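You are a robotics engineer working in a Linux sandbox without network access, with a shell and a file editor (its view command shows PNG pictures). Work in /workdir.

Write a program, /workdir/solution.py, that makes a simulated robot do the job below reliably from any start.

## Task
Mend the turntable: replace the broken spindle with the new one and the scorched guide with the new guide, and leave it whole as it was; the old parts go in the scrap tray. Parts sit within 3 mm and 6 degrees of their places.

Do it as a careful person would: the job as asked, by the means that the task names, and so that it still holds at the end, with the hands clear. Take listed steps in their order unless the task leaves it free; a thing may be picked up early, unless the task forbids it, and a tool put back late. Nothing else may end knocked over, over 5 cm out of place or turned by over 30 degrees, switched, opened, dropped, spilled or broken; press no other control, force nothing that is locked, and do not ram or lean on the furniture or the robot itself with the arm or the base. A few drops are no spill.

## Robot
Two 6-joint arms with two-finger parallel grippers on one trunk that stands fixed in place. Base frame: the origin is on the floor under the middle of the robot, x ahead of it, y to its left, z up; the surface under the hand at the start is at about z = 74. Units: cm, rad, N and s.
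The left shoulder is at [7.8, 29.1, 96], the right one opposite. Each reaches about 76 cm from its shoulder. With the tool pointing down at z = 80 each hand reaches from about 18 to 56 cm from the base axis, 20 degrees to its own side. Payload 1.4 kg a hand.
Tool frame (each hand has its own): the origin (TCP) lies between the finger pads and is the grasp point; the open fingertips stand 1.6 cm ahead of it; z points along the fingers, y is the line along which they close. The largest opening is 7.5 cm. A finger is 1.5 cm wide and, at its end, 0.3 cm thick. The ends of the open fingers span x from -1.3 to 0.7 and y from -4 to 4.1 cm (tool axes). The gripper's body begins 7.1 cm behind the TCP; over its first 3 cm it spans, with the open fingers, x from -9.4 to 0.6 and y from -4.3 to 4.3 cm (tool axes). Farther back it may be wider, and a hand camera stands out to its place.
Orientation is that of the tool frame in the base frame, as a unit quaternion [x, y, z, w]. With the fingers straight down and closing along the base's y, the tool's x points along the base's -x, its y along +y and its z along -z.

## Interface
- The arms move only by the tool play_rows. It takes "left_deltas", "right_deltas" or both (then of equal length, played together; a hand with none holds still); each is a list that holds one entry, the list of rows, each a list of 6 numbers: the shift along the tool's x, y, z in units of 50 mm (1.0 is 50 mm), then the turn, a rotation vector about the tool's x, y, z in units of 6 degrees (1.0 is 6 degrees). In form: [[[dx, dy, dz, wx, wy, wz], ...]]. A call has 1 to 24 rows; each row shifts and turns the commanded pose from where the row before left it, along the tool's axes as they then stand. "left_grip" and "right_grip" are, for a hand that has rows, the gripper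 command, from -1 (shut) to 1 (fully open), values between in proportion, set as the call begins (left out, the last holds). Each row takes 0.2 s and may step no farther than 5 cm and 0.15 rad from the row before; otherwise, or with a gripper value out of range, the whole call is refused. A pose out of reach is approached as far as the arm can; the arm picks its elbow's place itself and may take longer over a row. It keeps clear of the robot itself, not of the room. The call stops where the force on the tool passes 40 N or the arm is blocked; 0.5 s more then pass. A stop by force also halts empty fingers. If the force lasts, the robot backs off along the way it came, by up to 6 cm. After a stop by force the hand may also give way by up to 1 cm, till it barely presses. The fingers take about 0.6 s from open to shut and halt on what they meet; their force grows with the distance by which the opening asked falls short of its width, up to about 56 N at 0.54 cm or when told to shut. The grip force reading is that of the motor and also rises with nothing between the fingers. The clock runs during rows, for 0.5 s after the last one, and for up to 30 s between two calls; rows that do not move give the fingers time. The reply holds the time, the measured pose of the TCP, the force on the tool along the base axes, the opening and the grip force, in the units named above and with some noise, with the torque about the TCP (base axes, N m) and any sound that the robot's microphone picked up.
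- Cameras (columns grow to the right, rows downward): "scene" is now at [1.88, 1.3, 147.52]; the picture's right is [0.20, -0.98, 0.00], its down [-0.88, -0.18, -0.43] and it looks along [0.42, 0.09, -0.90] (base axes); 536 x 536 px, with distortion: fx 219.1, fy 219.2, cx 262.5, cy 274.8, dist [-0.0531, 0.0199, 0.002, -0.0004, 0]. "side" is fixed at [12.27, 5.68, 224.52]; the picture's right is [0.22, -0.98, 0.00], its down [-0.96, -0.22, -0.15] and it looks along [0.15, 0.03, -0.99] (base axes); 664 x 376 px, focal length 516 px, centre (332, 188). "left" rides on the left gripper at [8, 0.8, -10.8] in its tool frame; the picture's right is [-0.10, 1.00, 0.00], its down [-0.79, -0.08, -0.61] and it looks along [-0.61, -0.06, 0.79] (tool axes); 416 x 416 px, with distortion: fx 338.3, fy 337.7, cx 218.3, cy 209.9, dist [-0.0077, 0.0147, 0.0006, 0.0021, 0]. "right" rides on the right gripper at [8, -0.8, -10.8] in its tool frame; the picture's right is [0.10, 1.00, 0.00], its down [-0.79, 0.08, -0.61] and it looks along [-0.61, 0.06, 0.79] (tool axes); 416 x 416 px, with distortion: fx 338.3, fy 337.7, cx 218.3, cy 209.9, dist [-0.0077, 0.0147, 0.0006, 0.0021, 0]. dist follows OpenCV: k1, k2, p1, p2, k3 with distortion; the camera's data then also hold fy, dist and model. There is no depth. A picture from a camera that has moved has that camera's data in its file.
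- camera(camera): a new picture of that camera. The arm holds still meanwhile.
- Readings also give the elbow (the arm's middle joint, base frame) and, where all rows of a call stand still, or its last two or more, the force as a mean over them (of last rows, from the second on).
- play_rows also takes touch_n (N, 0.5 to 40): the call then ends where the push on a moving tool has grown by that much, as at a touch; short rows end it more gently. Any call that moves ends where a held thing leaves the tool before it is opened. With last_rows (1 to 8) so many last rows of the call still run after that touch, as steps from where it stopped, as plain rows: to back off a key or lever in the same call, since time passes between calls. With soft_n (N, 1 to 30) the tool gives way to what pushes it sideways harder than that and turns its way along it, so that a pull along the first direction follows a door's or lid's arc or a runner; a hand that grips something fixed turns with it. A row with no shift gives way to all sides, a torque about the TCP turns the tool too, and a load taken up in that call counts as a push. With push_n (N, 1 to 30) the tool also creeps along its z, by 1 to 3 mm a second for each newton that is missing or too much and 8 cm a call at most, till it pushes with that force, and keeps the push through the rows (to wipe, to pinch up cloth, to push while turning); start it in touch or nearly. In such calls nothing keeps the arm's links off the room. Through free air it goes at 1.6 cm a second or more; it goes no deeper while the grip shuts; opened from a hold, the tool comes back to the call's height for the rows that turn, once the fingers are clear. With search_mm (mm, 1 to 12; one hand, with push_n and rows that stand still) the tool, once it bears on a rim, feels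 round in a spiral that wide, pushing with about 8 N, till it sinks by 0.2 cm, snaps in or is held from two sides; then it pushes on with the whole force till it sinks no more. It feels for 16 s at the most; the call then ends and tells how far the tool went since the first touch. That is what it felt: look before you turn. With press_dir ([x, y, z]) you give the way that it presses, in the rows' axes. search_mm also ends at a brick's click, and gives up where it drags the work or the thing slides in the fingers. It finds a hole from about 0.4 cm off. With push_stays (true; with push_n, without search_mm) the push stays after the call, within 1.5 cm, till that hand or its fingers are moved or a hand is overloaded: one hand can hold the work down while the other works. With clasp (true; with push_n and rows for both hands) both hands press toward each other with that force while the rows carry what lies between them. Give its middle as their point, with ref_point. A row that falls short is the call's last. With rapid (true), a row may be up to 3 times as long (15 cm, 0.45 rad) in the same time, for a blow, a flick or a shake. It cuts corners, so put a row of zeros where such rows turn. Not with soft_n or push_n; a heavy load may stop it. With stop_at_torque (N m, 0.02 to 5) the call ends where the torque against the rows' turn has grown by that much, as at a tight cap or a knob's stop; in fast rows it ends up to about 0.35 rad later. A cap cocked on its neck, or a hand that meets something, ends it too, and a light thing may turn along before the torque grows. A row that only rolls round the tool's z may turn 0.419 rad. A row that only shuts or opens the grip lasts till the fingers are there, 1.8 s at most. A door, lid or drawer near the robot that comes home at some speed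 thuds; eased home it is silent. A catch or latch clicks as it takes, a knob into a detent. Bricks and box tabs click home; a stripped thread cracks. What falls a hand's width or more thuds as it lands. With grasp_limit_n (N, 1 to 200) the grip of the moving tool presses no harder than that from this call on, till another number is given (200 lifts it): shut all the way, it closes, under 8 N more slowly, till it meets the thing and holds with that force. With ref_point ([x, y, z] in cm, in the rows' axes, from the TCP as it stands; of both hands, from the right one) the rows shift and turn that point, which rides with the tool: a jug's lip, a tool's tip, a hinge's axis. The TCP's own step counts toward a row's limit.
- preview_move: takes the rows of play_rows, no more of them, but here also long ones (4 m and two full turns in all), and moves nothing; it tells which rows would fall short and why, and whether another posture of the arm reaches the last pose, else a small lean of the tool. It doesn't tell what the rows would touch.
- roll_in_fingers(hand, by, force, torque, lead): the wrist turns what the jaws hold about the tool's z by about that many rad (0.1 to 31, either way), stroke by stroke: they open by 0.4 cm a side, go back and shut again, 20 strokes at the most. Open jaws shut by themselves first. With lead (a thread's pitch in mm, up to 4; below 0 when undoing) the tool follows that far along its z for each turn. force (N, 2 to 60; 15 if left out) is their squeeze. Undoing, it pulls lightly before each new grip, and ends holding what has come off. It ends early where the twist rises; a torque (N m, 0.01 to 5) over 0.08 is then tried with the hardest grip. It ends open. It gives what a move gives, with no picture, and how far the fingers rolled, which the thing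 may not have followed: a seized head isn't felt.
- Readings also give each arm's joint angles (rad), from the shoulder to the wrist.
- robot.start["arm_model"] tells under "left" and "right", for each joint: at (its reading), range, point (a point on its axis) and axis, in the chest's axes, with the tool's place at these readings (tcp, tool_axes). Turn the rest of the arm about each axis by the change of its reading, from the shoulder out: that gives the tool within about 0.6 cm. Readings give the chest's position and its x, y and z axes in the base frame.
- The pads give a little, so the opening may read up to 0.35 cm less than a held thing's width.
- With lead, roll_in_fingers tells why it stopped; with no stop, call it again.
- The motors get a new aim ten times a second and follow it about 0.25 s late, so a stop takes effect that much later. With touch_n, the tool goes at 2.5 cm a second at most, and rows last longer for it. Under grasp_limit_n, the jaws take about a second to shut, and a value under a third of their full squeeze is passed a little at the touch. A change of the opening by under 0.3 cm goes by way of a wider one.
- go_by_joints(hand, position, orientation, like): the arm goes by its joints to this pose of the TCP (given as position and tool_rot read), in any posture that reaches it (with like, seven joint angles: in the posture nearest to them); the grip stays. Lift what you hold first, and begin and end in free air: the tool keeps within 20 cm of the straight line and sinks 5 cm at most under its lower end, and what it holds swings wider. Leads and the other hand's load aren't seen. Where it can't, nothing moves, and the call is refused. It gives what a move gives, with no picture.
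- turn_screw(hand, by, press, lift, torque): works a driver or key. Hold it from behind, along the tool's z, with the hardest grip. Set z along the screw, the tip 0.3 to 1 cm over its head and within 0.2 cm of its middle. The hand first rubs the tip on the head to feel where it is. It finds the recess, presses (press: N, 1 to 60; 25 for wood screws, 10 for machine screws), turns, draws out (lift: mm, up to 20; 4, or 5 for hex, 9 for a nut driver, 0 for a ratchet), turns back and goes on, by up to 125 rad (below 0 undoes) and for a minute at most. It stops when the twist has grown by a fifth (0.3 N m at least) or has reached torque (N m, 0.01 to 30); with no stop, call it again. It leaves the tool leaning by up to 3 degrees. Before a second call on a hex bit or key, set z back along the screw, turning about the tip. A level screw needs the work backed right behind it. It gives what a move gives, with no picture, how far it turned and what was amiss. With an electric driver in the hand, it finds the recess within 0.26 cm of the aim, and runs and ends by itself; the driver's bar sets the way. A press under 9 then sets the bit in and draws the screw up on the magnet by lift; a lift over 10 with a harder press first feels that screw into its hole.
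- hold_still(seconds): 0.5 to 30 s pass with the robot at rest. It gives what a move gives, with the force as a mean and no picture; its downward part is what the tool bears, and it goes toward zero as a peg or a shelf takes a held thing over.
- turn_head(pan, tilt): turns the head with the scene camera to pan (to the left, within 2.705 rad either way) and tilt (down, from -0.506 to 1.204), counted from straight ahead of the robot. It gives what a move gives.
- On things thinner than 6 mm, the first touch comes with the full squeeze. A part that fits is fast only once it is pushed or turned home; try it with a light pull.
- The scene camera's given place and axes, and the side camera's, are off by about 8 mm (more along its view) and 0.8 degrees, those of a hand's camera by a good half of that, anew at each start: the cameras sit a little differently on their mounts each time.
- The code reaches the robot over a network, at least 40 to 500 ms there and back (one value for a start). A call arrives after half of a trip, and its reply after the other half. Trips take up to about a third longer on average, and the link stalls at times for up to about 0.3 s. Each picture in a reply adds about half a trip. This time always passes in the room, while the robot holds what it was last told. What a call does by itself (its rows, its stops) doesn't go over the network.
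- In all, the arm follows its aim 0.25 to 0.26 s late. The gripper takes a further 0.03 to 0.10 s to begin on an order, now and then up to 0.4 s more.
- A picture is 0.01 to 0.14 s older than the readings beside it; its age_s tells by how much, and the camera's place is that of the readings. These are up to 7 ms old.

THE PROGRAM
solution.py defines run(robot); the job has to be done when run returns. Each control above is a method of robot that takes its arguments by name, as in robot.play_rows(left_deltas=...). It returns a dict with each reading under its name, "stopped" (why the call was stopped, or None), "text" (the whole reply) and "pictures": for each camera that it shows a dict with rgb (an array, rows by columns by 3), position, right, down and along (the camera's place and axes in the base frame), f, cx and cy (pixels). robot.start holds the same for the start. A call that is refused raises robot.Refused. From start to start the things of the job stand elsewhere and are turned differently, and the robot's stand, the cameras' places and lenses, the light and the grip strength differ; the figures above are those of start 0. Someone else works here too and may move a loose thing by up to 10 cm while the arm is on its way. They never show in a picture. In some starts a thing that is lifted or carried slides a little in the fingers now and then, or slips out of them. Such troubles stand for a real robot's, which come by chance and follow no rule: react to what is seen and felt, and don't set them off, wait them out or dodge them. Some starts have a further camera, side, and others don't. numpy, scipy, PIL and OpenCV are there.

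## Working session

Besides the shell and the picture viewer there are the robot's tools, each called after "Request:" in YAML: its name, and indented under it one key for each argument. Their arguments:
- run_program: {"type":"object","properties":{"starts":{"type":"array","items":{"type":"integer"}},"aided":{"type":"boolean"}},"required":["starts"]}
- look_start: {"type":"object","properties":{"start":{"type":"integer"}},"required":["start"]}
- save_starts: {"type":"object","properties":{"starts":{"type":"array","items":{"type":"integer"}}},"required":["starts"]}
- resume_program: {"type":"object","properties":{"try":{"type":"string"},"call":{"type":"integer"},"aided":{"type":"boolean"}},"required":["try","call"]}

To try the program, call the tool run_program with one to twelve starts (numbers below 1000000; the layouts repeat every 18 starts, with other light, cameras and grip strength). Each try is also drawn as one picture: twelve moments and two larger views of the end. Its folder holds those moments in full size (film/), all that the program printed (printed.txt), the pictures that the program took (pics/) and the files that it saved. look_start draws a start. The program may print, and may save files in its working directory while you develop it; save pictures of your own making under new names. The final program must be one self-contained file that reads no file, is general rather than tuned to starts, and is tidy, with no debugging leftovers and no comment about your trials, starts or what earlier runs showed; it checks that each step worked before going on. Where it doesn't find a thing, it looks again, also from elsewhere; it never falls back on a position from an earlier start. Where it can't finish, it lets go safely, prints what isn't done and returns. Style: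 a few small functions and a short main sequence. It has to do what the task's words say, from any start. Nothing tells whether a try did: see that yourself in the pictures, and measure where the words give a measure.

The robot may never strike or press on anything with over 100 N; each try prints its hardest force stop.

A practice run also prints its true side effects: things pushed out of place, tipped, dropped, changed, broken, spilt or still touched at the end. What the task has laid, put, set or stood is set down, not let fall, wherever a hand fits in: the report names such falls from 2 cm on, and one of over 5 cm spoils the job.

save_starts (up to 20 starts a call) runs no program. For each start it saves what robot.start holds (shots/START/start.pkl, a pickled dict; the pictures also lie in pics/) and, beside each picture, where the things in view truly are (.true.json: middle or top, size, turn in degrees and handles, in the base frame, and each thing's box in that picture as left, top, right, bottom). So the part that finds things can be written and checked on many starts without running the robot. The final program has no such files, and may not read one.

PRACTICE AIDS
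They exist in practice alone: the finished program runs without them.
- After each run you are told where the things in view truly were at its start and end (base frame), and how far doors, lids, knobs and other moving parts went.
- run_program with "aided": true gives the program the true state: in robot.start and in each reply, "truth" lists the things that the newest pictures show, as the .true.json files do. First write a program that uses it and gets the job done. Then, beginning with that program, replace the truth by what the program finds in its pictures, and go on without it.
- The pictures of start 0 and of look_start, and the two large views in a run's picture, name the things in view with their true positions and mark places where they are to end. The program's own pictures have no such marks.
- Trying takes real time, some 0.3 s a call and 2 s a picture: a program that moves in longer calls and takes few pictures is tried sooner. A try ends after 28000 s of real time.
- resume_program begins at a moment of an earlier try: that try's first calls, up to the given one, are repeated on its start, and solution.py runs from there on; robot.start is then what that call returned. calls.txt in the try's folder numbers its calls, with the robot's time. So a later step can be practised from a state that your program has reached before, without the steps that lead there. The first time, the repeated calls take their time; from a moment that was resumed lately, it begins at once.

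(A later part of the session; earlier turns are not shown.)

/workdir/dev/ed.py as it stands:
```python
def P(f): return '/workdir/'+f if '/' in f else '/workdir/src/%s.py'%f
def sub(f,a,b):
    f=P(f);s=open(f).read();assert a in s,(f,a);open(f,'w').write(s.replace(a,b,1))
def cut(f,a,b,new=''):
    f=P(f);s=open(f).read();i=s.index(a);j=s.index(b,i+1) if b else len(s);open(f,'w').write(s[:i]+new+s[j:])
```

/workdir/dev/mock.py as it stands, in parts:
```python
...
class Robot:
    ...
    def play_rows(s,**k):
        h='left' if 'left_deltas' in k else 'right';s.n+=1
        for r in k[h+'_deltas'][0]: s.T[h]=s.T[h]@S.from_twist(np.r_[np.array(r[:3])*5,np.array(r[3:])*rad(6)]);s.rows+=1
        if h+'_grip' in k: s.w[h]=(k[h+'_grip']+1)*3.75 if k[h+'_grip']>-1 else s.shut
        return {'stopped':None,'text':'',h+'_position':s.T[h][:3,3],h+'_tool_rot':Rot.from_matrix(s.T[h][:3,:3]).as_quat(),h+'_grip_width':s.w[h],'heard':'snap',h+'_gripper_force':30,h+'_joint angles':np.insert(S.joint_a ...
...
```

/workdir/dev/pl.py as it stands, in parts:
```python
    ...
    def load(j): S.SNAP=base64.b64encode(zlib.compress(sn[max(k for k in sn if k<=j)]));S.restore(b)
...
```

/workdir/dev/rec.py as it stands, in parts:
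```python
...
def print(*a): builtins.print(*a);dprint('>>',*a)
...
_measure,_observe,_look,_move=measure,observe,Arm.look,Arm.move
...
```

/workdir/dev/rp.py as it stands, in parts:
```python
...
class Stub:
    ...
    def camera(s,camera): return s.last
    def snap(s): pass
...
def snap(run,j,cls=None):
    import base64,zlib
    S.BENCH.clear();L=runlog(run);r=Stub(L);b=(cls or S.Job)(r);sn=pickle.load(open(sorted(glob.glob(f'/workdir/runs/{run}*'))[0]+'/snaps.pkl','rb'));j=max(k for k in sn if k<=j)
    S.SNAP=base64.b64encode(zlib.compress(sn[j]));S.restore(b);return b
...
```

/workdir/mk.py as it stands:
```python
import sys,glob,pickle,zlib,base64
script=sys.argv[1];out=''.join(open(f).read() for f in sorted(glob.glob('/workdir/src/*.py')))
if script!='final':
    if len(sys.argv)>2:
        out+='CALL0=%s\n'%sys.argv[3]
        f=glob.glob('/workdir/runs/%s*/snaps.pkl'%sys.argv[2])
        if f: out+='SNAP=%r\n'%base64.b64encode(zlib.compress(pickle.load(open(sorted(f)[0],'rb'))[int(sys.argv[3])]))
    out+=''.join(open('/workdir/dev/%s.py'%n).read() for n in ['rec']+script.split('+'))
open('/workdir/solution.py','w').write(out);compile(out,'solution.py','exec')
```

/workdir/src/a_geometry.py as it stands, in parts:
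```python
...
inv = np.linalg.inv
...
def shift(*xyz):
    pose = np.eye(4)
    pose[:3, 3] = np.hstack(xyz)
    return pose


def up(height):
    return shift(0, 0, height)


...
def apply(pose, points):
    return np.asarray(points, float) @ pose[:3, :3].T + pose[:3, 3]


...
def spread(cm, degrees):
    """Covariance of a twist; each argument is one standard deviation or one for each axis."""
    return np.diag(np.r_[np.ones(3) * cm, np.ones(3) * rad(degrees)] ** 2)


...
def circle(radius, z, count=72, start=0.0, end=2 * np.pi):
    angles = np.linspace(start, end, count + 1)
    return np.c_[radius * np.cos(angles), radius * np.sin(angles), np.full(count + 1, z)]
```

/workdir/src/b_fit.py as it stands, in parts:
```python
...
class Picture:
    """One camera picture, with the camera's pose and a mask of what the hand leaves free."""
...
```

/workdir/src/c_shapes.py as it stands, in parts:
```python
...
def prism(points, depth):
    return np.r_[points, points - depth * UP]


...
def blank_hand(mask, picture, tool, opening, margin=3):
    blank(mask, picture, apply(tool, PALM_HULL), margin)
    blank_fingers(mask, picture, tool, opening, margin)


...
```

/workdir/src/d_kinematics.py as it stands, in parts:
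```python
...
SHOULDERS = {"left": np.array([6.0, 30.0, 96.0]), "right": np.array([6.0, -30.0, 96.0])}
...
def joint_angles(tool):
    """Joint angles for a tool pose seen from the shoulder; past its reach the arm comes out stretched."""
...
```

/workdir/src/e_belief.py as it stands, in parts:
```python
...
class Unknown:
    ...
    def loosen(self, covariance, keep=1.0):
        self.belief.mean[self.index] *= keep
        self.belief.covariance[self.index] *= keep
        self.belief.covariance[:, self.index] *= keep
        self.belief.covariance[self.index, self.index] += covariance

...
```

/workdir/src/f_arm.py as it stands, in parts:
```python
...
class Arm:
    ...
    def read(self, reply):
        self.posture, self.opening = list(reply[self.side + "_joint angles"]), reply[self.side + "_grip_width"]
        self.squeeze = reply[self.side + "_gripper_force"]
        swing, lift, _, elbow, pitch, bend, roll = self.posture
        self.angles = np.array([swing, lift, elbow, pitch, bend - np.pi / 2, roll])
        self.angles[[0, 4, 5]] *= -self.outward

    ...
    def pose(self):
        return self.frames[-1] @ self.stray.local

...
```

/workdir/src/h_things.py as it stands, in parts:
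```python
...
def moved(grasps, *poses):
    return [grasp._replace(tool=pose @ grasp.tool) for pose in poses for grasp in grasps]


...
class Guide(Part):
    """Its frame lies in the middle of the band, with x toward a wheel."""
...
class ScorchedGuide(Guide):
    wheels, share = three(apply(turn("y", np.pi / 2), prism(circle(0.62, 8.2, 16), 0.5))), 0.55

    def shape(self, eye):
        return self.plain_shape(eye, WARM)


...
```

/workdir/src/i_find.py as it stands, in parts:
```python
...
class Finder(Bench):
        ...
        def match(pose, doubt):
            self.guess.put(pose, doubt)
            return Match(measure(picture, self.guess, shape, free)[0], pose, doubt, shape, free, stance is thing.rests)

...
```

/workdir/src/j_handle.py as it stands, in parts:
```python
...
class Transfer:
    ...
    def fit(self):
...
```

Request:
run_program:
  starts: [2001,2002]
  aided: true

```text
start 2001: the program ran to its end; ended at 427 s after 218 calls; force stops 0; side effects: none; picture: runs/068_start2001/film.png
truly, at the start (base frame, cm): new guide middle [42.5, 36.9, 74.7], turned -68.0 degrees; glass platter middle [43.0, 3.0, 81.1], turned -90.0 degrees; new spindle middle [28.1, -14.2, 75.4], turned -11.0 degrees; scorched guide middle [43.0, 3.0, 79.2], turned -40.0 degrees; scrap top [49.5, -29.0, 74.4], turned -90.0 degrees; drilled block middle [31.5, -22.0, 74.8], turned -90.0 degrees; first new guide wheel middle [45.5, 29.4, 74.7], turned to -0.0 degrees (shut 0.0, open 360.0); scrap tray middle [49.5, -29.0, 75.5], turned -90.0 degrees
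truly, at the end (base frame, cm): new guide middle [42.5, 36.9, 74.7], turned -68.0 degrees; glass platter middle [39.7, 58.2, 75.2], turned -78.0 degrees; new spindle middle [43.0, 2.8, 79.0], turned -90.0 degrees; broken spindle middle [50.5, -29.5, 75.8], turned -91.0 degrees; scorched guide middle [49.7, -28.7, 75.1], turned -45.0 degrees; scrap top [49.5, -29.0, 74.4], turned -90.0 degrees; third scorched guide wheel middle [42.0, -30.8, 75.1], turned to 18.1 degrees (shut 0.0, open 360.0); scrap tray middle [49.5, -29.0, 75.5], turned -90.0 degrees; second scorched guide wheel middle [51.8, -20.9, 75.1], turned to -16.9 degrees (shut 0.0, open 360.0); first scorched guide wheel middle [55.4, -34.3, 75.1], turned to -4.0 degrees (shut 0.0, open 360.0); drilled block middle [31.5, -22.0, 74.8], turned -90.0 degrees; second new guide wheel middle [47.5, 43.1, 74.7], turned to -0.0 degrees (shut 0.0, open 360.0)
truly, parts that move: first new guide wheel turns from 0 (shut) to 360 (open) degrees: -0 at the start, -0 to -0 on the way, -0 at the end; third new guide wheel turns from 0 (shut) to 360 (open) degrees: -0 at the start, -0 to -0 on the way, -0 at the end; second new guide wheel turns from 0 (shut) to 360 (open) degrees: -0 at the start, -0 to -0 on the way, -0 at the end; third scorched guide wheel turns from 0 (shut) to 360 (open) degrees: 20.9 at the start, 18.1 to 20.9 on the way, 18.1 at the end; first scorched guide wheel turns from 0 (shut) to 360 (open) degrees: -6 at the start, -6 to -4 on the way, -4 at the end; second scorched guide wheel turns from 0 (shut) to 360 (open) degrees: -20.5 at the start, -20.5 to -16.9 on the way, -16.9 at the end

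start 2002: the program ran to its end; ended at 410 s after 187 calls; force stops 0; side effects: none; picture: runs/068_start2002/film.png
truly, at the start (base frame, cm): new guide middle [52.1, 22.5, 74.7], turned -71.0 degrees; glass platter middle [48.0, -7.0, 81.1], turned -90.0 degrees; new spindle middle [31.6, -26.2, 75.4], turned -121.0 degrees; scorched guide middle [48.0, -7.0, 79.2], turned -40.0 degrees; scrap top [54.5, -39.0, 74.4], turned -90.0 degrees; drilled block middle [36.5, -32.0, 74.8], turned -90.0 degrees; first new guide wheel middle [54.6, 14.9, 74.7], turned to -0.0 degrees (shut 0.0, open 360.0); scrap tray middle [54.5, -39.0, 75.5], turned -90.0 degrees
truly, at the end (base frame, cm): new guide middle [52.1, 22.5, 74.7], turned -71.0 degrees; glass platter middle [44.0, 48.2, 75.2], turned -78.0 degrees; new spindle middle [48.0, -7.2, 79.0], turned -90.0 degrees; broken spindle middle [55.1, -39.2, 75.8], turned -92.0 degrees; scorched guide middle [54.8, -38.6, 75.1], turned -45.0 degrees; scrap top [54.5, -39.0, 74.4], turned -90.0 degrees; third scorched guide wheel middle [47.1, -40.6, 75.1], turned to -5.0 degrees (shut 0.0, open 360.0); scrap tray middle [54.5, -39.0, 75.5], turned -90.0 degrees; second scorched guide wheel middle [57.0, -30.9, 75.1], turned to 7.9 degrees (shut 0.0, open 360.0); drilled block middle [36.5, -32.0, 74.8], turned -90.0 degrees; first scorched guide wheel middle [60.5, -44.3, 75.1], turned to -1.5 degrees (shut 0.0, open 360.0); second new guide wheel middle [57.4, 28.5, 74.7], turned to -0.0 degrees (shut 0.0, open 360.0)
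truly, parts that move: first new guide wheel turns from 0 (shut) to 360 (open) degrees: -0 at the start, -0 to -0 on the way, -0 at the end; third new guide wheel turns from 0 (shut) to 360 (open) degrees: -0 at the start, -0 to -0 on the way, -0 at the end; second new guide wheel turns from 0 (shut) to 360 (open) degrees: -0 at the start, -0 to -0 on the way, -0 at the end; third scorched guide wheel turns from 0 (shut) to 360 (open) degrees: -8.4 at the start, -8.4 to -5 on the way, -5 at the end; second scorched guide wheel turns from 0 (shut) to 360 (open) degrees: 4.6 at the start, 4.6 to 8.8 on the way, 7.9 at the end; first scorched guide wheel turns from 0 (shut) to 360 (open) degrees: -2.6 at the start, -2.6 to -1.5 on the way, -1.5 at the end
```

```bash
cd /workdir && for s in 2001 2002; do sed -n '/===== <lambda>/,$p' runs/068_start$s/dbg.txt | cut -c1-170 | head -20; grep "base OK" runs/068_start$s/dbg.txt | tail -1; done; python - <<'E'
import pickle
for s in (2001,2002):
    L=pickle.load(open(f'/workdir/runs/068_start{s}/log.pkl','rb'))
    for i,(n,k,o) in enumerate(L):
        if k.get('right_grip')==-1 and k.get('grasp_limit_n')==30: print(s,i,o['right_position'],o['right_grip_width'])
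E
```

```text
===== <lambda> 187
#188 t371 r to [36.8 -0.7 95.3] err [-0.3   0.19 -0.07] [0.2 0.  0.1] trim 6 Fz -1.8 w 5.62   
   pic 190 r base OK* 0.91/118 chi 0 [42.42  2.87 79.01] yaw 0.0 tilt 0.1  
   pic 190 r new spindle OK 0.76/85 chi 1 [42.49  2.89 80.57] yaw -89.8 tilt 0.3 rel [0.07 0.03 1.56] TRUE [43.0, 2.8, 79.0] -90.0 0
   pic 190 r scorched guide OK 0.89/140 chi 0 [42.25  3.08 79.47] yaw 80.3 tilt 0.4 rel [-0.17  0.21  0.46] TRUE [42.8, 3.2, 79.2] -40.0 0
#191 t376 r to [ 37.3 -28.5 101.3] err [0.09 0.11 0.17] [-0.3 -0.5  0.3] trim 6 Fz 0.7 w 5.62   
   pic 193 r scrap tray OK 0.81/82 chi 1 [ 49.24 -29.04  76.98] yaw 0.0 tilt 0.1  TRUE [49.5, -29.0, 75.5] -90.0 0
#195 t384 r to [35.4  5.8 85.4] err [ 0.14  0.16 -0.11] [-0.   0.1  0. ] trim 11 Fz 0.1 w 1.92   
   pic 197 r scorched guide OK 0.95/71 chi 1 [42.26  3.07 79.46] yaw 80.1 tilt 0.3 rel [-0.17  0.21  0.46] TRUE [42.8, 3.2, 79.2] -40.0 0
#198 t388 r to [35.7  6.3 82.7] err [ 0.02 -0.09 -0.15] [-0.1  0.3  0.1] trim 11 Fz 0.0 w 1.92   
   pic 200 r scorched guide OK 0.95/62 chi 8 [42.26  3.07 79.46] yaw 80.1 tilt 0.2 rel [-0.17  0.22  0.45] TRUE [42.8, 3.2, 79.2] -40.0 0
#201 t392 r to [35.8  6.6 80.9] err [ 0.02 -0.06 -0.01] [ 0.1  0.1 -0. ] trim 11 Fz 0.5 w 1.92   
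#203 t398 r to [35.8  6.6 83.9] err [-0.09 -0.2  -0.29] [-0.5  0.4 -0.1] trim 11 Fz 0.3 w 0.29   
   pic 205 r scorched guide OK 0.89/59 chi 0 [42.21  3.01 82.17] yaw 79.9 tilt 0.4 rel [-0.21  0.16  3.16] TRUE [42.7, 3.1, 82.0] -40.0 1
#207 t407 r to [ 43.1 -25.1  79.5] err [-0.27  0.   -0.04] [-0.2  0.4  0.1] trim 9 Fz -1.5 w 0.29   
   pic 209 r scorched guide NO 0.00/0 chi 0 [ 48.96 -29.03  78.01] yaw 75.1 tilt 0.5  TRUE [49.5, -28.7, 77.8] -45.0 1
   pic 209 r scorched guide OK* 0.92/60 chi 1 [ 48.92 -29.05  78.04] yaw 75.1 tilt 0.9  TRUE [49.5, -28.7, 77.8] -45.0 1
#210 t412 r to [ 43.7 -25.   77.5] err [-0.11 -0.01  0.22] [ 0.  -0.1  0.1] trim 9 Fz -0.3 w 0.29   
#211 t415 r to [ 42.8 -25.1  76.3] err [0.21 0.03 0.3 ] [ 0.1 -0.6  0. ] trim 9 Fz 3.2 w 0.29 1.0  
#213 t420 r to [ 42.6 -25.6  83. ] err [-0.13  0.09 -0.06] [-0.1  0.  -0.1] trim 8 Fz -0.3 w 1.89   
   pic 190 r base OK* 0.91/118 chi 0 [42.42  2.87 79.01] yaw 0.0 tilt 0.1  
===== <lambda> 155
   pic 157 r base OK* 0.92/87 chi 0 [47.28 -7.4  79.01] yaw 0.5 tilt 0.1  
   pic 157 r new spindle OK 0.84/91 chi 0 [47.44 -7.39 80.45] yaw -89.9 tilt 0.7 rel [0.16 0.01 1.44] TRUE [48.0, -7.2, 79.0] -90.0 0
   pic 157 r scorched guide OK 0.88/98 chi 2 [47.21 -7.35 79.45] yaw 80.8 tilt 0.3 rel [-0.07  0.06  0.44] TRUE [47.9, -6.9, 79.2] -40.0 0
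#158 t349 r to [ 45.8 -36.8  96.1] err [-0.22 -0.05 -0.01] [-0.  -0.2 -0.2] trim 5 Fz 0.4 w 5.57   
   pic 160 r scrap tray OK 0.92/81 chi 2 [ 54.11 -39.18  76.98] yaw 0.3 tilt 0.1  TRUE [54.5, -39.0, 75.5] -90.0 0
#162 t357 r to [42.6 -1.6 85.3] err [0.13 0.32 0.29] [-0.1 -0.2  0.2] trim 14 Fz 0.5 w 1.87   
   pic 164 r scorched guide OK 0.99/66 chi 1 [47.21 -7.35 79.45] yaw 80.7 tilt 0.3 rel [-0.07  0.06  0.44] TRUE [47.9, -6.9, 79.2] -40.0 0
#165 t363 r to [43.  -1.3 82.7] err [-0.28  0.04  0.04] [-0.1  0.2  0. ] trim 12 Fz -0.2 w 1.87   
#166 t365 r to [43.  -1.3 82.7] err [-0.07 -0.02 -0.06] [-0.2  0.1 -0.1] trim 12 Fz 1.4 w 1.87   
   pic 168 r scorched guide OK 0.97/62 chi 8 [47.21 -7.36 79.44] yaw 80.7 tilt 0.3 rel [-0.07  0.06  0.43] TRUE [47.9, -6.9, 79.2] -40.0 0
#169 t369 r to [43.4 -1.1 80.9] err [-0.05 -0.23 -0.05] [-0.2  0.2 -0.1] trim 10 Fz 0.1 w 1.87   
#170 t371 r to [43.4 -1.1 80.9] err [ 0.09 -0.12  0.05] [ 0.  -0.1 -0.1] trim 10 Fz 0.3 w 1.87   
#172 t377 r to [43.3 -1.1 83.9] err [-0.14 -0.1  -0.04] [-0.   0.1  0. ] trim 7 Fz -0.5 w 0.42   
   pic 174 r scorched guide OK 1.00/50 chi 0 [47.05 -7.47 82.37] yaw 80.2 tilt 0.6 rel [-0.23 -0.05  3.36] TRUE [47.7, -7.2, 82.1] -40.0 0
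#176 t388 r to [ 50.8 -32.6  79.6] err [-0.34  0.15 -0.09] [0.3 0.4 0.2] trim 6 Fz -1.8 w 0.42   
   pic 178 r scorched guide NO 0.29/15 chi 4 [ 53.77 -39.03  77.94] yaw 75.5 tilt 0.4  TRUE [54.6, -38.5, 77.7] -45.0 1
   pic 178 r scorched guide OK* 0.98/49 chi 0 [ 53.75 -39.03  77.95] yaw 75.5 tilt 0.7  TRUE [54.6, -38.5, 77.7] -45.0 1
#179 t393 r to [ 51.3 -32.6  77.7] err [-0.11  0.09 -0.07] [0.1 0.2 0. ] trim 6 Fz 0.2 w 0.42   
#180 t396 r to [ 50.7 -32.5  76.4] err [0.02 0.   0.23] [-0.  -0.4  0. ] trim 6 Fz 4.3 w 0.42 1.0  
   pic 157 r base OK* 0.92/87 chi 0 [47.28 -7.4  79.01] yaw 0.5 tilt 0.1  
2001 202 [35.98, 7.52, 81.39] 0.29
2002 171 [43.98, 0.11, 81.43] 0.42
```

```bash
cd /workdir/dev && cat > t.py <<'E'
import re,glob,numpy as np
for d in sorted(glob.glob('/workdir/runs/05[28]_*')+glob.glob('/workdir/runs/062_*')+glob.glob('/workdir/runs/047_*')):
    T=open(d+'/dbg.txt').read()
    if '===== replace_guide' not in T: continue
    L=T[T.index('===== replace_guide'):].split('\n');out=[]
    for i,l in enumerate(L):
        m=re.match(r'#\d+ t\d+ (.) to .* w ([\d.]+)',l)
        p=re.match(r'#\d+ t\d+ (.) to .*err \[ *(\S+) +(\S+) +(\S+?) *\].* Fz (\S+) w ([\d.]+)',L[i-1])
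        if m and p and float(m[2])<.9 and 1.7<float(p[6])<2.1 and m[1]==p[1]:
            b=[x for x in L[:i] if 'guide OK' in x][-1];a=([x for x in L[i:i+3] if 'guide OK' in x]+[''])[0]
            z=lambda s:(float(re.search(r'chi \d+ \[.*? (\S+?) *\]',s)[1])-float(re.search(r'TRUE \[.*, (\S+)\]',s)[1])) if 'TRUE' in s else np.nan
            out.append('%s %s w%.2f ez%5.2f dz %.2f %.2f'%(m[1],b.split()[3][:3],float(m[2]),float(p[4]),z(b),z(a)))
    print(d[-12:],' | '.join(out))
E
python t.py
```

```text
047_start121 r sco w0.29 ez 0.07 dz 0.29 0.16 | l new w0.29 ez 0.03 dz 0.09 0.16
047_start123 r sco w0.00 ez 0.08 dz 0.24 nan | r sco w0.29 ez 0.01 dz 0.24 0.15 | l new w0.28 ez 0.15 dz 0.14 0.13
047_start124 r sco w0.27 ez 0.16 dz 0.23 0.28 | l new w0.27 ez-0.08 dz 0.13 0.12
047_start125 r sco w0.29 ez-0.08 dz 0.15 0.07 | l new w0.29 ez-0.05 dz 0.15 0.10
047_start126 r sco w0.28 ez 0.08 dz 0.24 0.28 | l new w0.28 ez 0.06 dz 0.01 -0.01
047_start127 r sco w0.29 ez 0.06 dz 0.29 0.04 | l new w0.29 ez-0.05 dz 0.07 0.04 | l new w0.29 ez 0.04 dz 0.19 0.28
047_start128 r sco w0.29 ez-0.03 dz 0.23 0.10 | l new w0.29 ez-0.05 dz -0.01 0.05
047_start129 r sco w0.42 ez-0.06 dz 0.25 0.15 | l new w0.29 ez 0.14 dz 0.02 0.03
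047_start130 r sco w0.41 ez 0.02 dz 0.26 0.11 | l new w0.28 ez-0.01 dz 0.04 0.00
047_start131 r sco w0.29 ez 0.11 dz 0.26 0.17 | l new w0.29 ez-0.05 dz -0.04 -0.01
047_start132 r sco w0.29 ez-0.08 dz 0.26 0.21 | l new w0.29 ez-0.09 dz 0.09 0.09
047_start133 r sco w0.27 ez-0.01 dz 0.21 0.18 | l new w0.29 ez-0.17 dz 0.15 0.10
052_start126 r sco w0.40 ez-0.07 dz 0.23 0.11 | l new w0.28 ez-0.02 dz 0.03 -0.01
052_start128 r sco w0.29 ez 0.04 dz 0.21 0.11 | l new w0.29 ez-0.06 dz -0.06 -0.13
052_start142 r sco w0.30 ez 0.06 dz 0.23 0.14 | l new w0.29 ez-0.01 dz 0.14 0.15
052_start143 r sco w0.27 ez 0.03 dz 0.14 0.03 | l new w0.27 ez 0.12 dz 0.10 0.09
052_start144 r sco w0.28 ez 0.09 dz 0.21 0.25 | r sco w0.28 ez 0.12 dz 0.27 0.23 | l new w0.30 ez-0.12 dz 0.06 0.06
052_start145 r sco w0.42 ez 0.08 dz 0.22 0.23 | l new w0.28 ez-0.14 dz 0.09 0.04
052_start146 r sco w0.28 ez-0.04 dz 0.21 0.13 | l new w0.28 ez-0.11 dz 0.09 0.05
052_start147 r sco w0.42 ez-0.01 dz 0.23 0.18 | l new w0.29 ez 0.00 dz 0.14 0.11
052_start148 r sco w0.28 ez 0.11 dz 0.26 0.00 | l new w0.28 ez-0.04 dz 0.25 0.25 | l new w0.28 ez-0.06 dz 0.23 0.28
052_start150 r sco w0.29 ez-0.04 dz 0.25 0.19 | l new w0.29 ez-0.02 dz 0.17 0.16
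052_start154 r sco w0.28 ez 0.08 dz 0.16 0.21 | l new w0.28 ez 0.09 dz 0.11 0.15 | l new w0.28 ez-0.09 dz 0.09 0.04
058_start151 r sco w0.27 ez-0.00 dz 0.23 0.11 | l new w0.30 ez-0.01 dz 0.15 0.15
058_start152 r sco w0.29 ez-0.06 dz 0.23 0.11 | l new w0.29 ez 0.01 dz 0.09 0.15
058_start153 r sco w0.29 ez-0.03 dz 0.24 0.18 | l new w0.29 ez 0.06 dz -0.01 0.05 | l new w0.29 ez 0.01 dz 0.22 0.17
058_start155 r sco w0.27 ez 0.11 dz 0.24 0.16 | l new w0.30 ez 0.10 dz 0.06 0.01
058_start156 r sco w0.39 ez 0.04 dz 0.26 0.23 | l new w0.28 ez 0.08 dz -0.05 0.08 | l new w0.28 ez 0.10 dz 0.09 0.04 | l new w0.28 ez-0.11 dz 0.16 0.10
058_start157 r sco w0.38 ez-0.09 dz 0.30 0.40 | l new w0.29 ez 0.05 dz 0.05 0.04
058_start158 r sco w0.30 ez 0.05 dz 0.26 0.03 | l new w0.30 ez-0.12 dz 0.22 0.23
058_start159 r sco w0.30 ez 0.06 dz 0.20 0.06 | l new w0.30 ez 0.16 dz 0.12 0.10
058_start160 r sco w0.42 ez-0.03 dz 0.25 0.19 | r sco w0.30 ez 0.08 dz 0.17 0.19 | l new w0.30 ez 0.03 dz 0.13 0.20
058_start161 r sco w0.29 ez 0.18 dz 0.15 0.09 | l new w0.29 ez 0.07 dz 0.08 0.18
058_start167 r sco w0.28 ez-0.02 dz 0.23 0.13 | l new w0.28 ez 0.07 dz 0.02 0.00
058_start172 r sco w0.27 ez 0.02 dz 0.19 0.09 | l new w0.30 ez 0.05 dz 0.03 0.05 | l new w0.30 ez 0.04 dz 0.13 0.12
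062_start162 r sco w0.28 ez-0.04 dz 0.24 0.16 | l new w0.30 ez-0.09 dz -0.04 -0.01
062_start163 r sco w0.28 ez 0.07 dz 0.23 0.21 | l new w0.28 ez-0.08 dz 0.06 0.14
062_start164 r sco w0.29 ez-0.06 dz 0.20 0.10 | l new w0.29 ez-0.07 dz 0.10 0.21
062_start165 r sco w0.30 ez-0.02 dz 0.25 0.14 | l new w0.30 ez 0.10 dz 0.07 0.08
062_start166 r sco w0.42 ez-0.11 dz 0.26 0.20 | l new w0.29 ez-0.05 dz 0.06 -0.03
062_start168 r sco w0.27 ez 0.16 dz 0.25 0.15 | l new w0.30 ez 0.01 dz 0.12 0.10
062_start169 r sco w0.27 ez-0.10 dz 0.20 0.19 | l new w0.27 ez 0.15 dz 0.13 0.19
062_start170 r sco w0.30 ez 0.06 dz 0.26 0.09 | l new w0.30 ez 0.07 dz 0.07 0.11
062_start171 r sco w0.29 ez 0.07 dz 0.22 0.20 | l new w0.29 ez 0.12 dz -0.02 -0.02
062_start173 r sco w0.29 ez-0.13 dz 0.21 0.13 | l new w0.29 ez 0.08 dz -0.06 0.07
062_start174 r sco w0.39 ez 0.12 dz 0.24 0.21 | l new w0.30 ez 0.05 dz 0.11 0.19
062_start175 r sco w0.29 ez-0.05 dz 0.24 0.11 | l new w0.29 ez 0.03 dz 0.07 0.05
```

```bash
cd /workdir/dev && cat > t.py <<'E'
from rp import *
import json
from PIL import Image
for s,call,ids in ((2001,194,(207,215,218,226,233,236)),(2002,161,(217,225,228,236,244,248))):
    for n in ids:
        b=snap('068_start%d'%s,call);a=b.right;g=b.old_guide
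        f='/workdir/runs/063_start%d/pics/%03d_right'%(s,n);j=json.load(open(f+'.json'));j=j.get('camera',j) if isinstance(j.get('camera'),dict) else j
        j['rgb']=np.array(Image.open(f+'.png').convert('RGB'))
        p=S.Picture(j,a.camera);tool=inv(S.shift(S.SHOULDERS['right']))@p.pose@inv(a.mount);a.angles=S.joint_angles(tool)
        S.blank_hand(p.free,p,inv(a.camera.local),1.9 if n not in(207,217) else 5.6)
        g.loosen(S.spread(.4,2));fit,_=S._measure(p,g,g.shape,p.free)
        rel=inv(fit.pose)@inv(a.camera.local);exp=inv(g.pose)@a.pose
        print(s,n,'%.2f/%d'%(fit.share,fit.count),'hand in guide by pic',rel[:3,3],'by reading',exp[:3,3],'tip after 1.8',S.apply(rel@S.up(1.8),S.TIP_CORNERS)[:,2].min().round(2),S.apply(exp@S.up(1.8),S.TIP_CORNERS)[:,2].min().round(2),'4.5',S.apply(rel@S.up(4.5),S.TIP_CORNERS)[:,2].min().round(2),S.apply(exp@S.up(4.5),S.TIP_CORNERS)[:,2].min().round(2))
E
python t.py
```

```text
2001 207 0.89/140 hand in guide by pic [-4.46  5.2  15.9 ] by reading [-4.72  5.05 16.01] tip after 1.8 12.64 12.75 4.5 9.97 10.08
2001 215 0.99/66 hand in guide by pic [2.88 7.03 5.47] by reading [2.52 6.97 5.58] tip after 1.8 2.2 2.32 4.5 -0.44 -0.32
2001 218 0.95/54 hand in guide by pic [3.28 6.71 3.33] by reading [2.94 6.61 3.4 ] tip after 1.8 0.07 0.14 4.5 -2.58 -2.5
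2001 226 0.85/122 hand in guide by pic [-4.59  4.74 15.86] by reading [-4.76  4.71 16.  ] tip after 1.8 12.61 12.74 4.5 9.93 10.07
2001 233 0.91/77 hand in guide by pic [-1.06  7.47  5.82] by reading [-1.34  7.4   5.86] tip after 1.8 2.55 2.59 4.5 -0.09 -0.05
2001 236 0.78/61 hand in guide by pic [-0.61  7.19  3.21] by reading [-0.91  7.15  3.23] tip after 1.8 -0.05 -0.04 4.5 -2.69 -2.68
2002 217 0.87/97 hand in guide by pic [-1.05  0.35  7.49] by reading [-0.74  0.27  7.61] tip after 1.8 4.23 4.35 4.5 1.6 1.72
2002 225 1.00/67 hand in guide by pic [4.8  5.69 5.85] by reading [4.99 5.5  5.96] tip after 1.8 2.59 2.7 4.5 -0.05 0.06
2002 228 0.96/55 hand in guide by pic [5.37 5.09 3.04] by reading [5.56 4.92 3.14] tip after 1.8 -0.22 -0.13 4.5 -2.87 -2.77
2002 236 0.91/134 hand in guide by pic [-3.2   5.3  15.88] by reading [-3.04  5.32 16.  ] tip after 1.8 12.63 12.74 4.5 9.95 10.07
2002 244 0.95/83 hand in guide by pic [0.5  7.53 6.07] by reading [0.78 7.24 6.16] tip after 1.8 2.8 2.9 4.5 0.17 0.27
2002 248 0.95/73 hand in guide by pic [0.79 7.28 3.26] by reading [1.07 7.05 3.3 ] tip after 1.8 -0.01 0.04 4.5 -2.65 -2.6
```

```bash
cd /workdir && cat > solution.py <<'E'
def run(robot):
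    s=robot.start
    def show(s):
        o=robot.camera(camera='right')
        print(s['t'],s['right_position'],s['right_grip_width'],s['right_gripper_force'],s['right_contact_force'],[(t['centre'],t['yaw'],t['tilt']) for t in o['truth'] if t['name'] in('scorched guide',)])
    show(s)
    for w in (1.2,0.6,0):
        show(robot.play_rows(right_deltas=[[[0]*6]*2],right_grip=2*w/7.5-1,grasp_limit_n=30))
E
```

```text
(no output)
```

Request:
resume_program:
  try: "063_start2001"
  call: 183
  aided: true

```text
start 2001: the program ran to its end; ended at 361 s after 7 calls; force stops 0; side effects: tt guide old is still touched; picture: runs/069_start2001/film.png
truly, at the start (base frame, cm): new guide middle [42.5, 36.9, 74.7], turned -68.0 degrees; glass platter middle [43.0, 3.0, 81.1], turned -90.0 degrees; new spindle middle [28.1, -14.2, 75.4], turned -11.0 degrees; scorched guide middle [43.0, 3.0, 79.2], turned -40.0 degrees; scrap top [49.5, -29.0, 74.4], turned -90.0 degrees; drilled block middle [31.5, -22.0, 74.8], turned -90.0 degrees; first new guide wheel middle [45.5, 29.4, 74.7], turned to -0.0 degrees (shut 0.0, open 360.0); scrap tray middle [49.5, -29.0, 75.5], turned -90.0 degrees
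truly, at the end (base frame, cm): new guide middle [42.5, 36.9, 74.7], turned -68.0 degrees; glass platter middle [39.6, 58.7, 75.2], turned -78.0 degrees; new spindle middle [43.0, 2.8, 79.0], turned -89.0 degrees; broken spindle middle [50.2, -29.5, 75.8], turned -92.0 degrees; scorched guide middle [42.4, 2.3, 79.6], turned -48.0 degrees; scrap top [49.5, -29.0, 74.4], turned -90.0 degrees; third scorched guide wheel middle [34.6, 0.7, 79.6], turned to 0.4 degrees (shut 0.0, open 360.0); second scorched guide wheel middle [45.0, 9.8, 79.2], turned to 40.1 degrees (shut 0.0, open 360.0); first scorched guide wheel middle [47.7, -3.7, 80.1], turned to -3.3 degrees (shut 0.0, open 360.0); third new guide wheel middle [34.6, 38.0, 74.7], turned to -0.0 degrees (shut 0.0, open 360.0); first new guide wheel middle [45.5, 29.4, 74.7], turned to -0.0 degrees (shut 0.0, open 360.0); drilled block middle [31.5, -22.0, 74.8], turned -90.0 degrees; leaflet middle [76.2, 15.5, 87.3], turned -80.0 degrees; scrap tray middle [49.5, -29.0, 75.5], turned -90.0 degrees
truly, parts that move: first new guide wheel turns from 0 (shut) to 360 (open) degrees: -0 at the start, -0 to -0 on the way, -0 at the end; third scorched guide wheel turns from 0 (shut) to 360 (open) degrees: -8.1 at the start, -8.1 to 0.4 on the way, 0.4 at the end; third new guide wheel turns from 0 (shut) to 360 (open) degrees: -0 at the start, -0 to -0 on the way, -0 at the end; second scorched guide wheel turns from 0 (shut) to 360 (open) degrees: -10.8 at the start, -10.8 to 40.1 on the way, 40.1 at the end; first scorched guide wheel turns from 0 (shut) to 360 (open) degrees: -3.3 at the start, -3.3 to -3.3 on the way, -3.3 at the end
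353.8 [36.68, 8.43, 81.7] 1.9 0.0 [-3.0, -3.2, -0.4] [([43.0, 3.0, 79.2], -39.0, 0)]
356.2 [36.69, 8.45, 81.72] 1.18 0.0 [-2.6, -3.5, -1.5] [([43.0, 3.0, 79.2], -39.0, 0)]
357.9 [36.73, 8.43, 81.73] 0.77 0.1 [-1.0, -2.2, 0.2] [([43.0, 3.0, 79.2], -39.0, 0)]
360.1 [36.87, 8.56, 81.78] 0.29 30.4 [-2.4, -3.9, 0.5] [([42.4, 2.3, 79.6], -48.0, 4)]
```

Request:
resume_program:
  try: "063_start2002"
  call: 191
  aided: true

```text
start 2002: the program ran to its end; ended at 422 s after 7 calls; force stops 0; side effects: none; picture: runs/070_start2002/film.png
truly, at the start (base frame, cm): new guide middle [52.1, 22.5, 74.7], turned -71.0 degrees; glass platter middle [48.0, -7.0, 81.1], turned -90.0 degrees; new spindle middle [31.6, -26.2, 75.4], turned -121.0 degrees; scorched guide middle [48.0, -7.0, 79.2], turned -40.0 degrees; scrap top [54.5, -39.0, 74.4], turned -90.0 degrees; drilled block middle [36.5, -32.0, 74.8], turned -90.0 degrees; first new guide wheel middle [54.6, 14.9, 74.7], turned to -0.0 degrees (shut 0.0, open 360.0); scrap tray middle [54.5, -39.0, 75.5], turned -90.0 degrees
truly, at the end (base frame, cm): new guide middle [52.1, 22.5, 74.7], turned -71.0 degrees; glass platter middle [43.6, 48.0, 75.2], turned -79.0 degrees; new spindle middle [48.0, -7.2, 79.0], turned -90.0 degrees; broken spindle middle [55.8, -38.9, 75.8], turned -90.0 degrees; scorched guide middle [48.0, -7.2, 79.2], turned -42.0 degrees; scrap top [54.5, -39.0, 74.4], turned -90.0 degrees; second scorched guide wheel middle [49.7, 0.6, 79.2], turned to 13.4 degrees (shut 0.0, open 360.0); third scorched guide wheel middle [40.4, -9.7, 79.2], turned to 5.7 degrees (shut 0.0, open 360.0); first scorched guide wheel middle [53.9, -12.6, 79.2], turned to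 -11.1 degrees (shut 0.0, open 360.0); first new guide wheel middle [54.6, 14.9, 74.7], turned to -0.0 degrees (shut 0.0, open 360.0); third new guide wheel middle [44.2, 24.1, 74.7], turned to -0.0 degrees (shut 0.0, open 360.0); second new guide wheel middle [57.4, 28.5, 74.7], turned to -0.0 degrees (shut 0.0, open 360.0); drilled block middle [36.5, -32.0, 74.8], turned -90.0 degrees; leaflet middle [81.6, 0.1, 87.3], turned -84.0 degrees; scrap tray middle [54.5, -39.0, 75.5], turned -90.0 degrees
truly, parts that move: first new guide wheel turns from 0 (shut) to 360 (open) degrees: -0 at the start, -0 to -0 on the way, -0 at the end; third scorched guide wheel turns from 0 (shut) to 360 (open) degrees: 3.7 at the start, 3.7 to 5.7 on the way, 5.7 at the end; first scorched guide wheel turns from 0 (shut) to 360 (open) degrees: -11.6 at the start, -11.6 to -10.9 on the way, -11.1 at the end; third new guide wheel turns from 0 (shut) to 360 (open) degrees: -0 at the start, -0 to -0 on the way, -0 at the end; second scorched guide wheel turns from 0 (shut) to 360 (open) degrees: -1.1 at the start, -1.1 to 13.4 on the way, 13.4 at the end; second new guide wheel turns from 0 (shut) to 360 (open) degrees: -0 at the start, -0 to -0 on the way, -0 at the end
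413.8 [44.26, 0.36, 81.83] 1.86 0.1 [-3.3, -1.6, -1.8] [([48.1, -6.8, 79.2], -39.0, 0)]
416.7 [44.29, 0.36, 81.85] 1.15 0.0 [-1.6, -1.8, -0.5] [([48.1, -6.8, 79.2], -39.0, 0)]
418.8 [44.3, 0.36, 81.86] 0.51 0.0 [-2.4, -2.6, -1.0] [([48.0, -6.8, 79.2], -40.0, 0)]
421.0 [44.32, 0.33, 81.87] 0.0 18.3 [-2.7, -1.3, -0.4] [([48.0, -7.2, 79.2], -42.0, 0)]
```

```bash
cd /workdir && python - <<'E'
import cv2,glob,numpy as np
rows=[]
for r in ('069_start2001','070_start2002'):
    f=sorted(glob.glob(f'runs/{r}/pics/*right.png'))[-4:]
    rows.append(np.hstack([cv2.resize(cv2.imread(x)[120:270,150:300],None,fx=2.5,fy=2.5,interpolation=cv2.INTER_CUBIC) for x in f]))
cv2.imwrite('v/a.png',np.vstack(rows))
E
```

```text
(no output)
```

View /workdir/v/a.png

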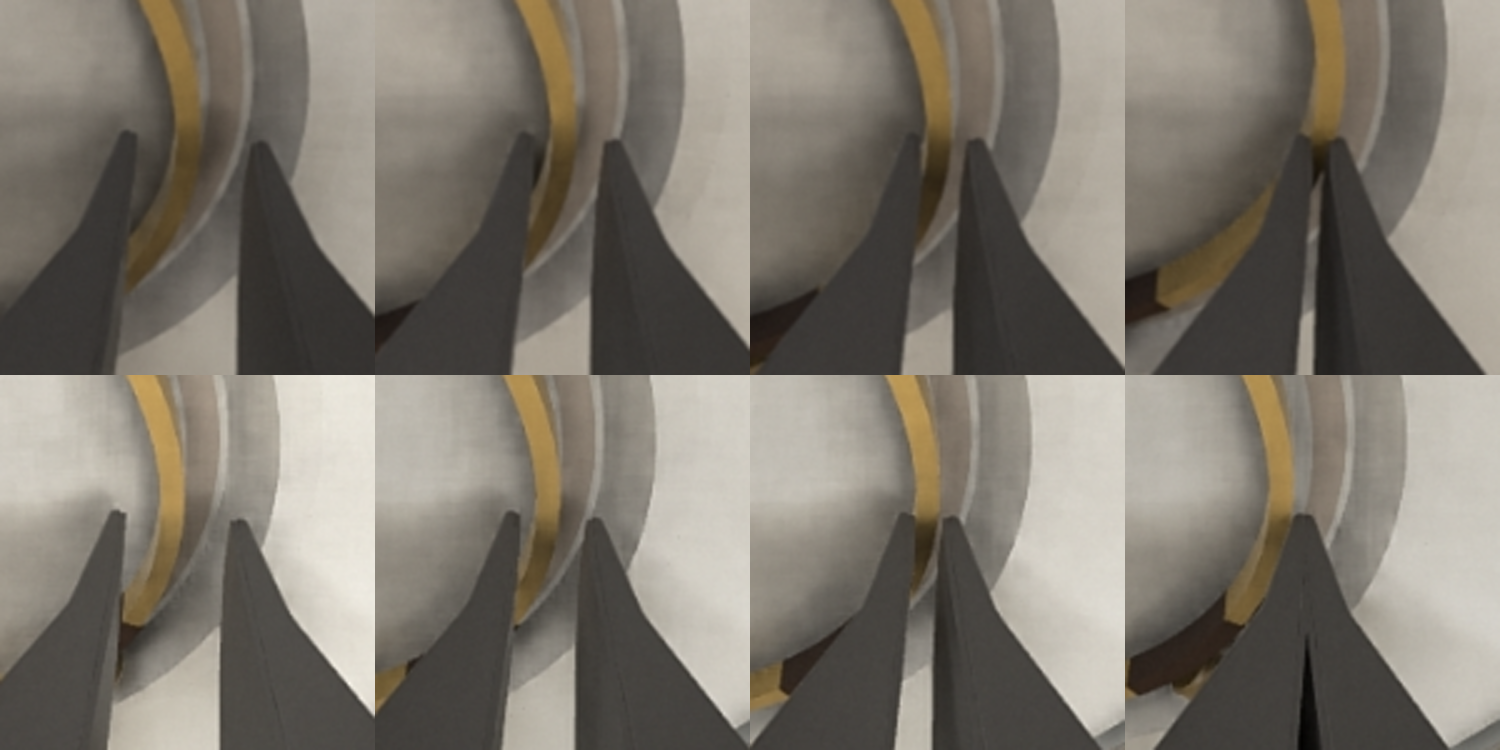

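```bash
cd /workdir/dev && cat > e.py <<'E'
from ed import *
sub('h_things','''prism(circle(0.62, 8.2, 16), 0.5))), 0.55
''','''prism(circle(0.62, 8.2, 16), 0.5))), 0.55
    grasps = moved(Guide.grasps, up(-0.2))
''')
E
python e.py && cd .. && grep -A6 "class ScorchedGuide" src/h_things.py && python mk.py z0
```

```text
class ScorchedGuide(Guide):
    wheels, share = three(apply(turn("y", np.pi / 2), prism(circle(0.62, 8.2, 16), 0.5))), 0.55
    grasps = moved(Guide.grasps, up(-0.2))

    def shape(self, eye):
        return self.plain_shape(eye, WARM)
```

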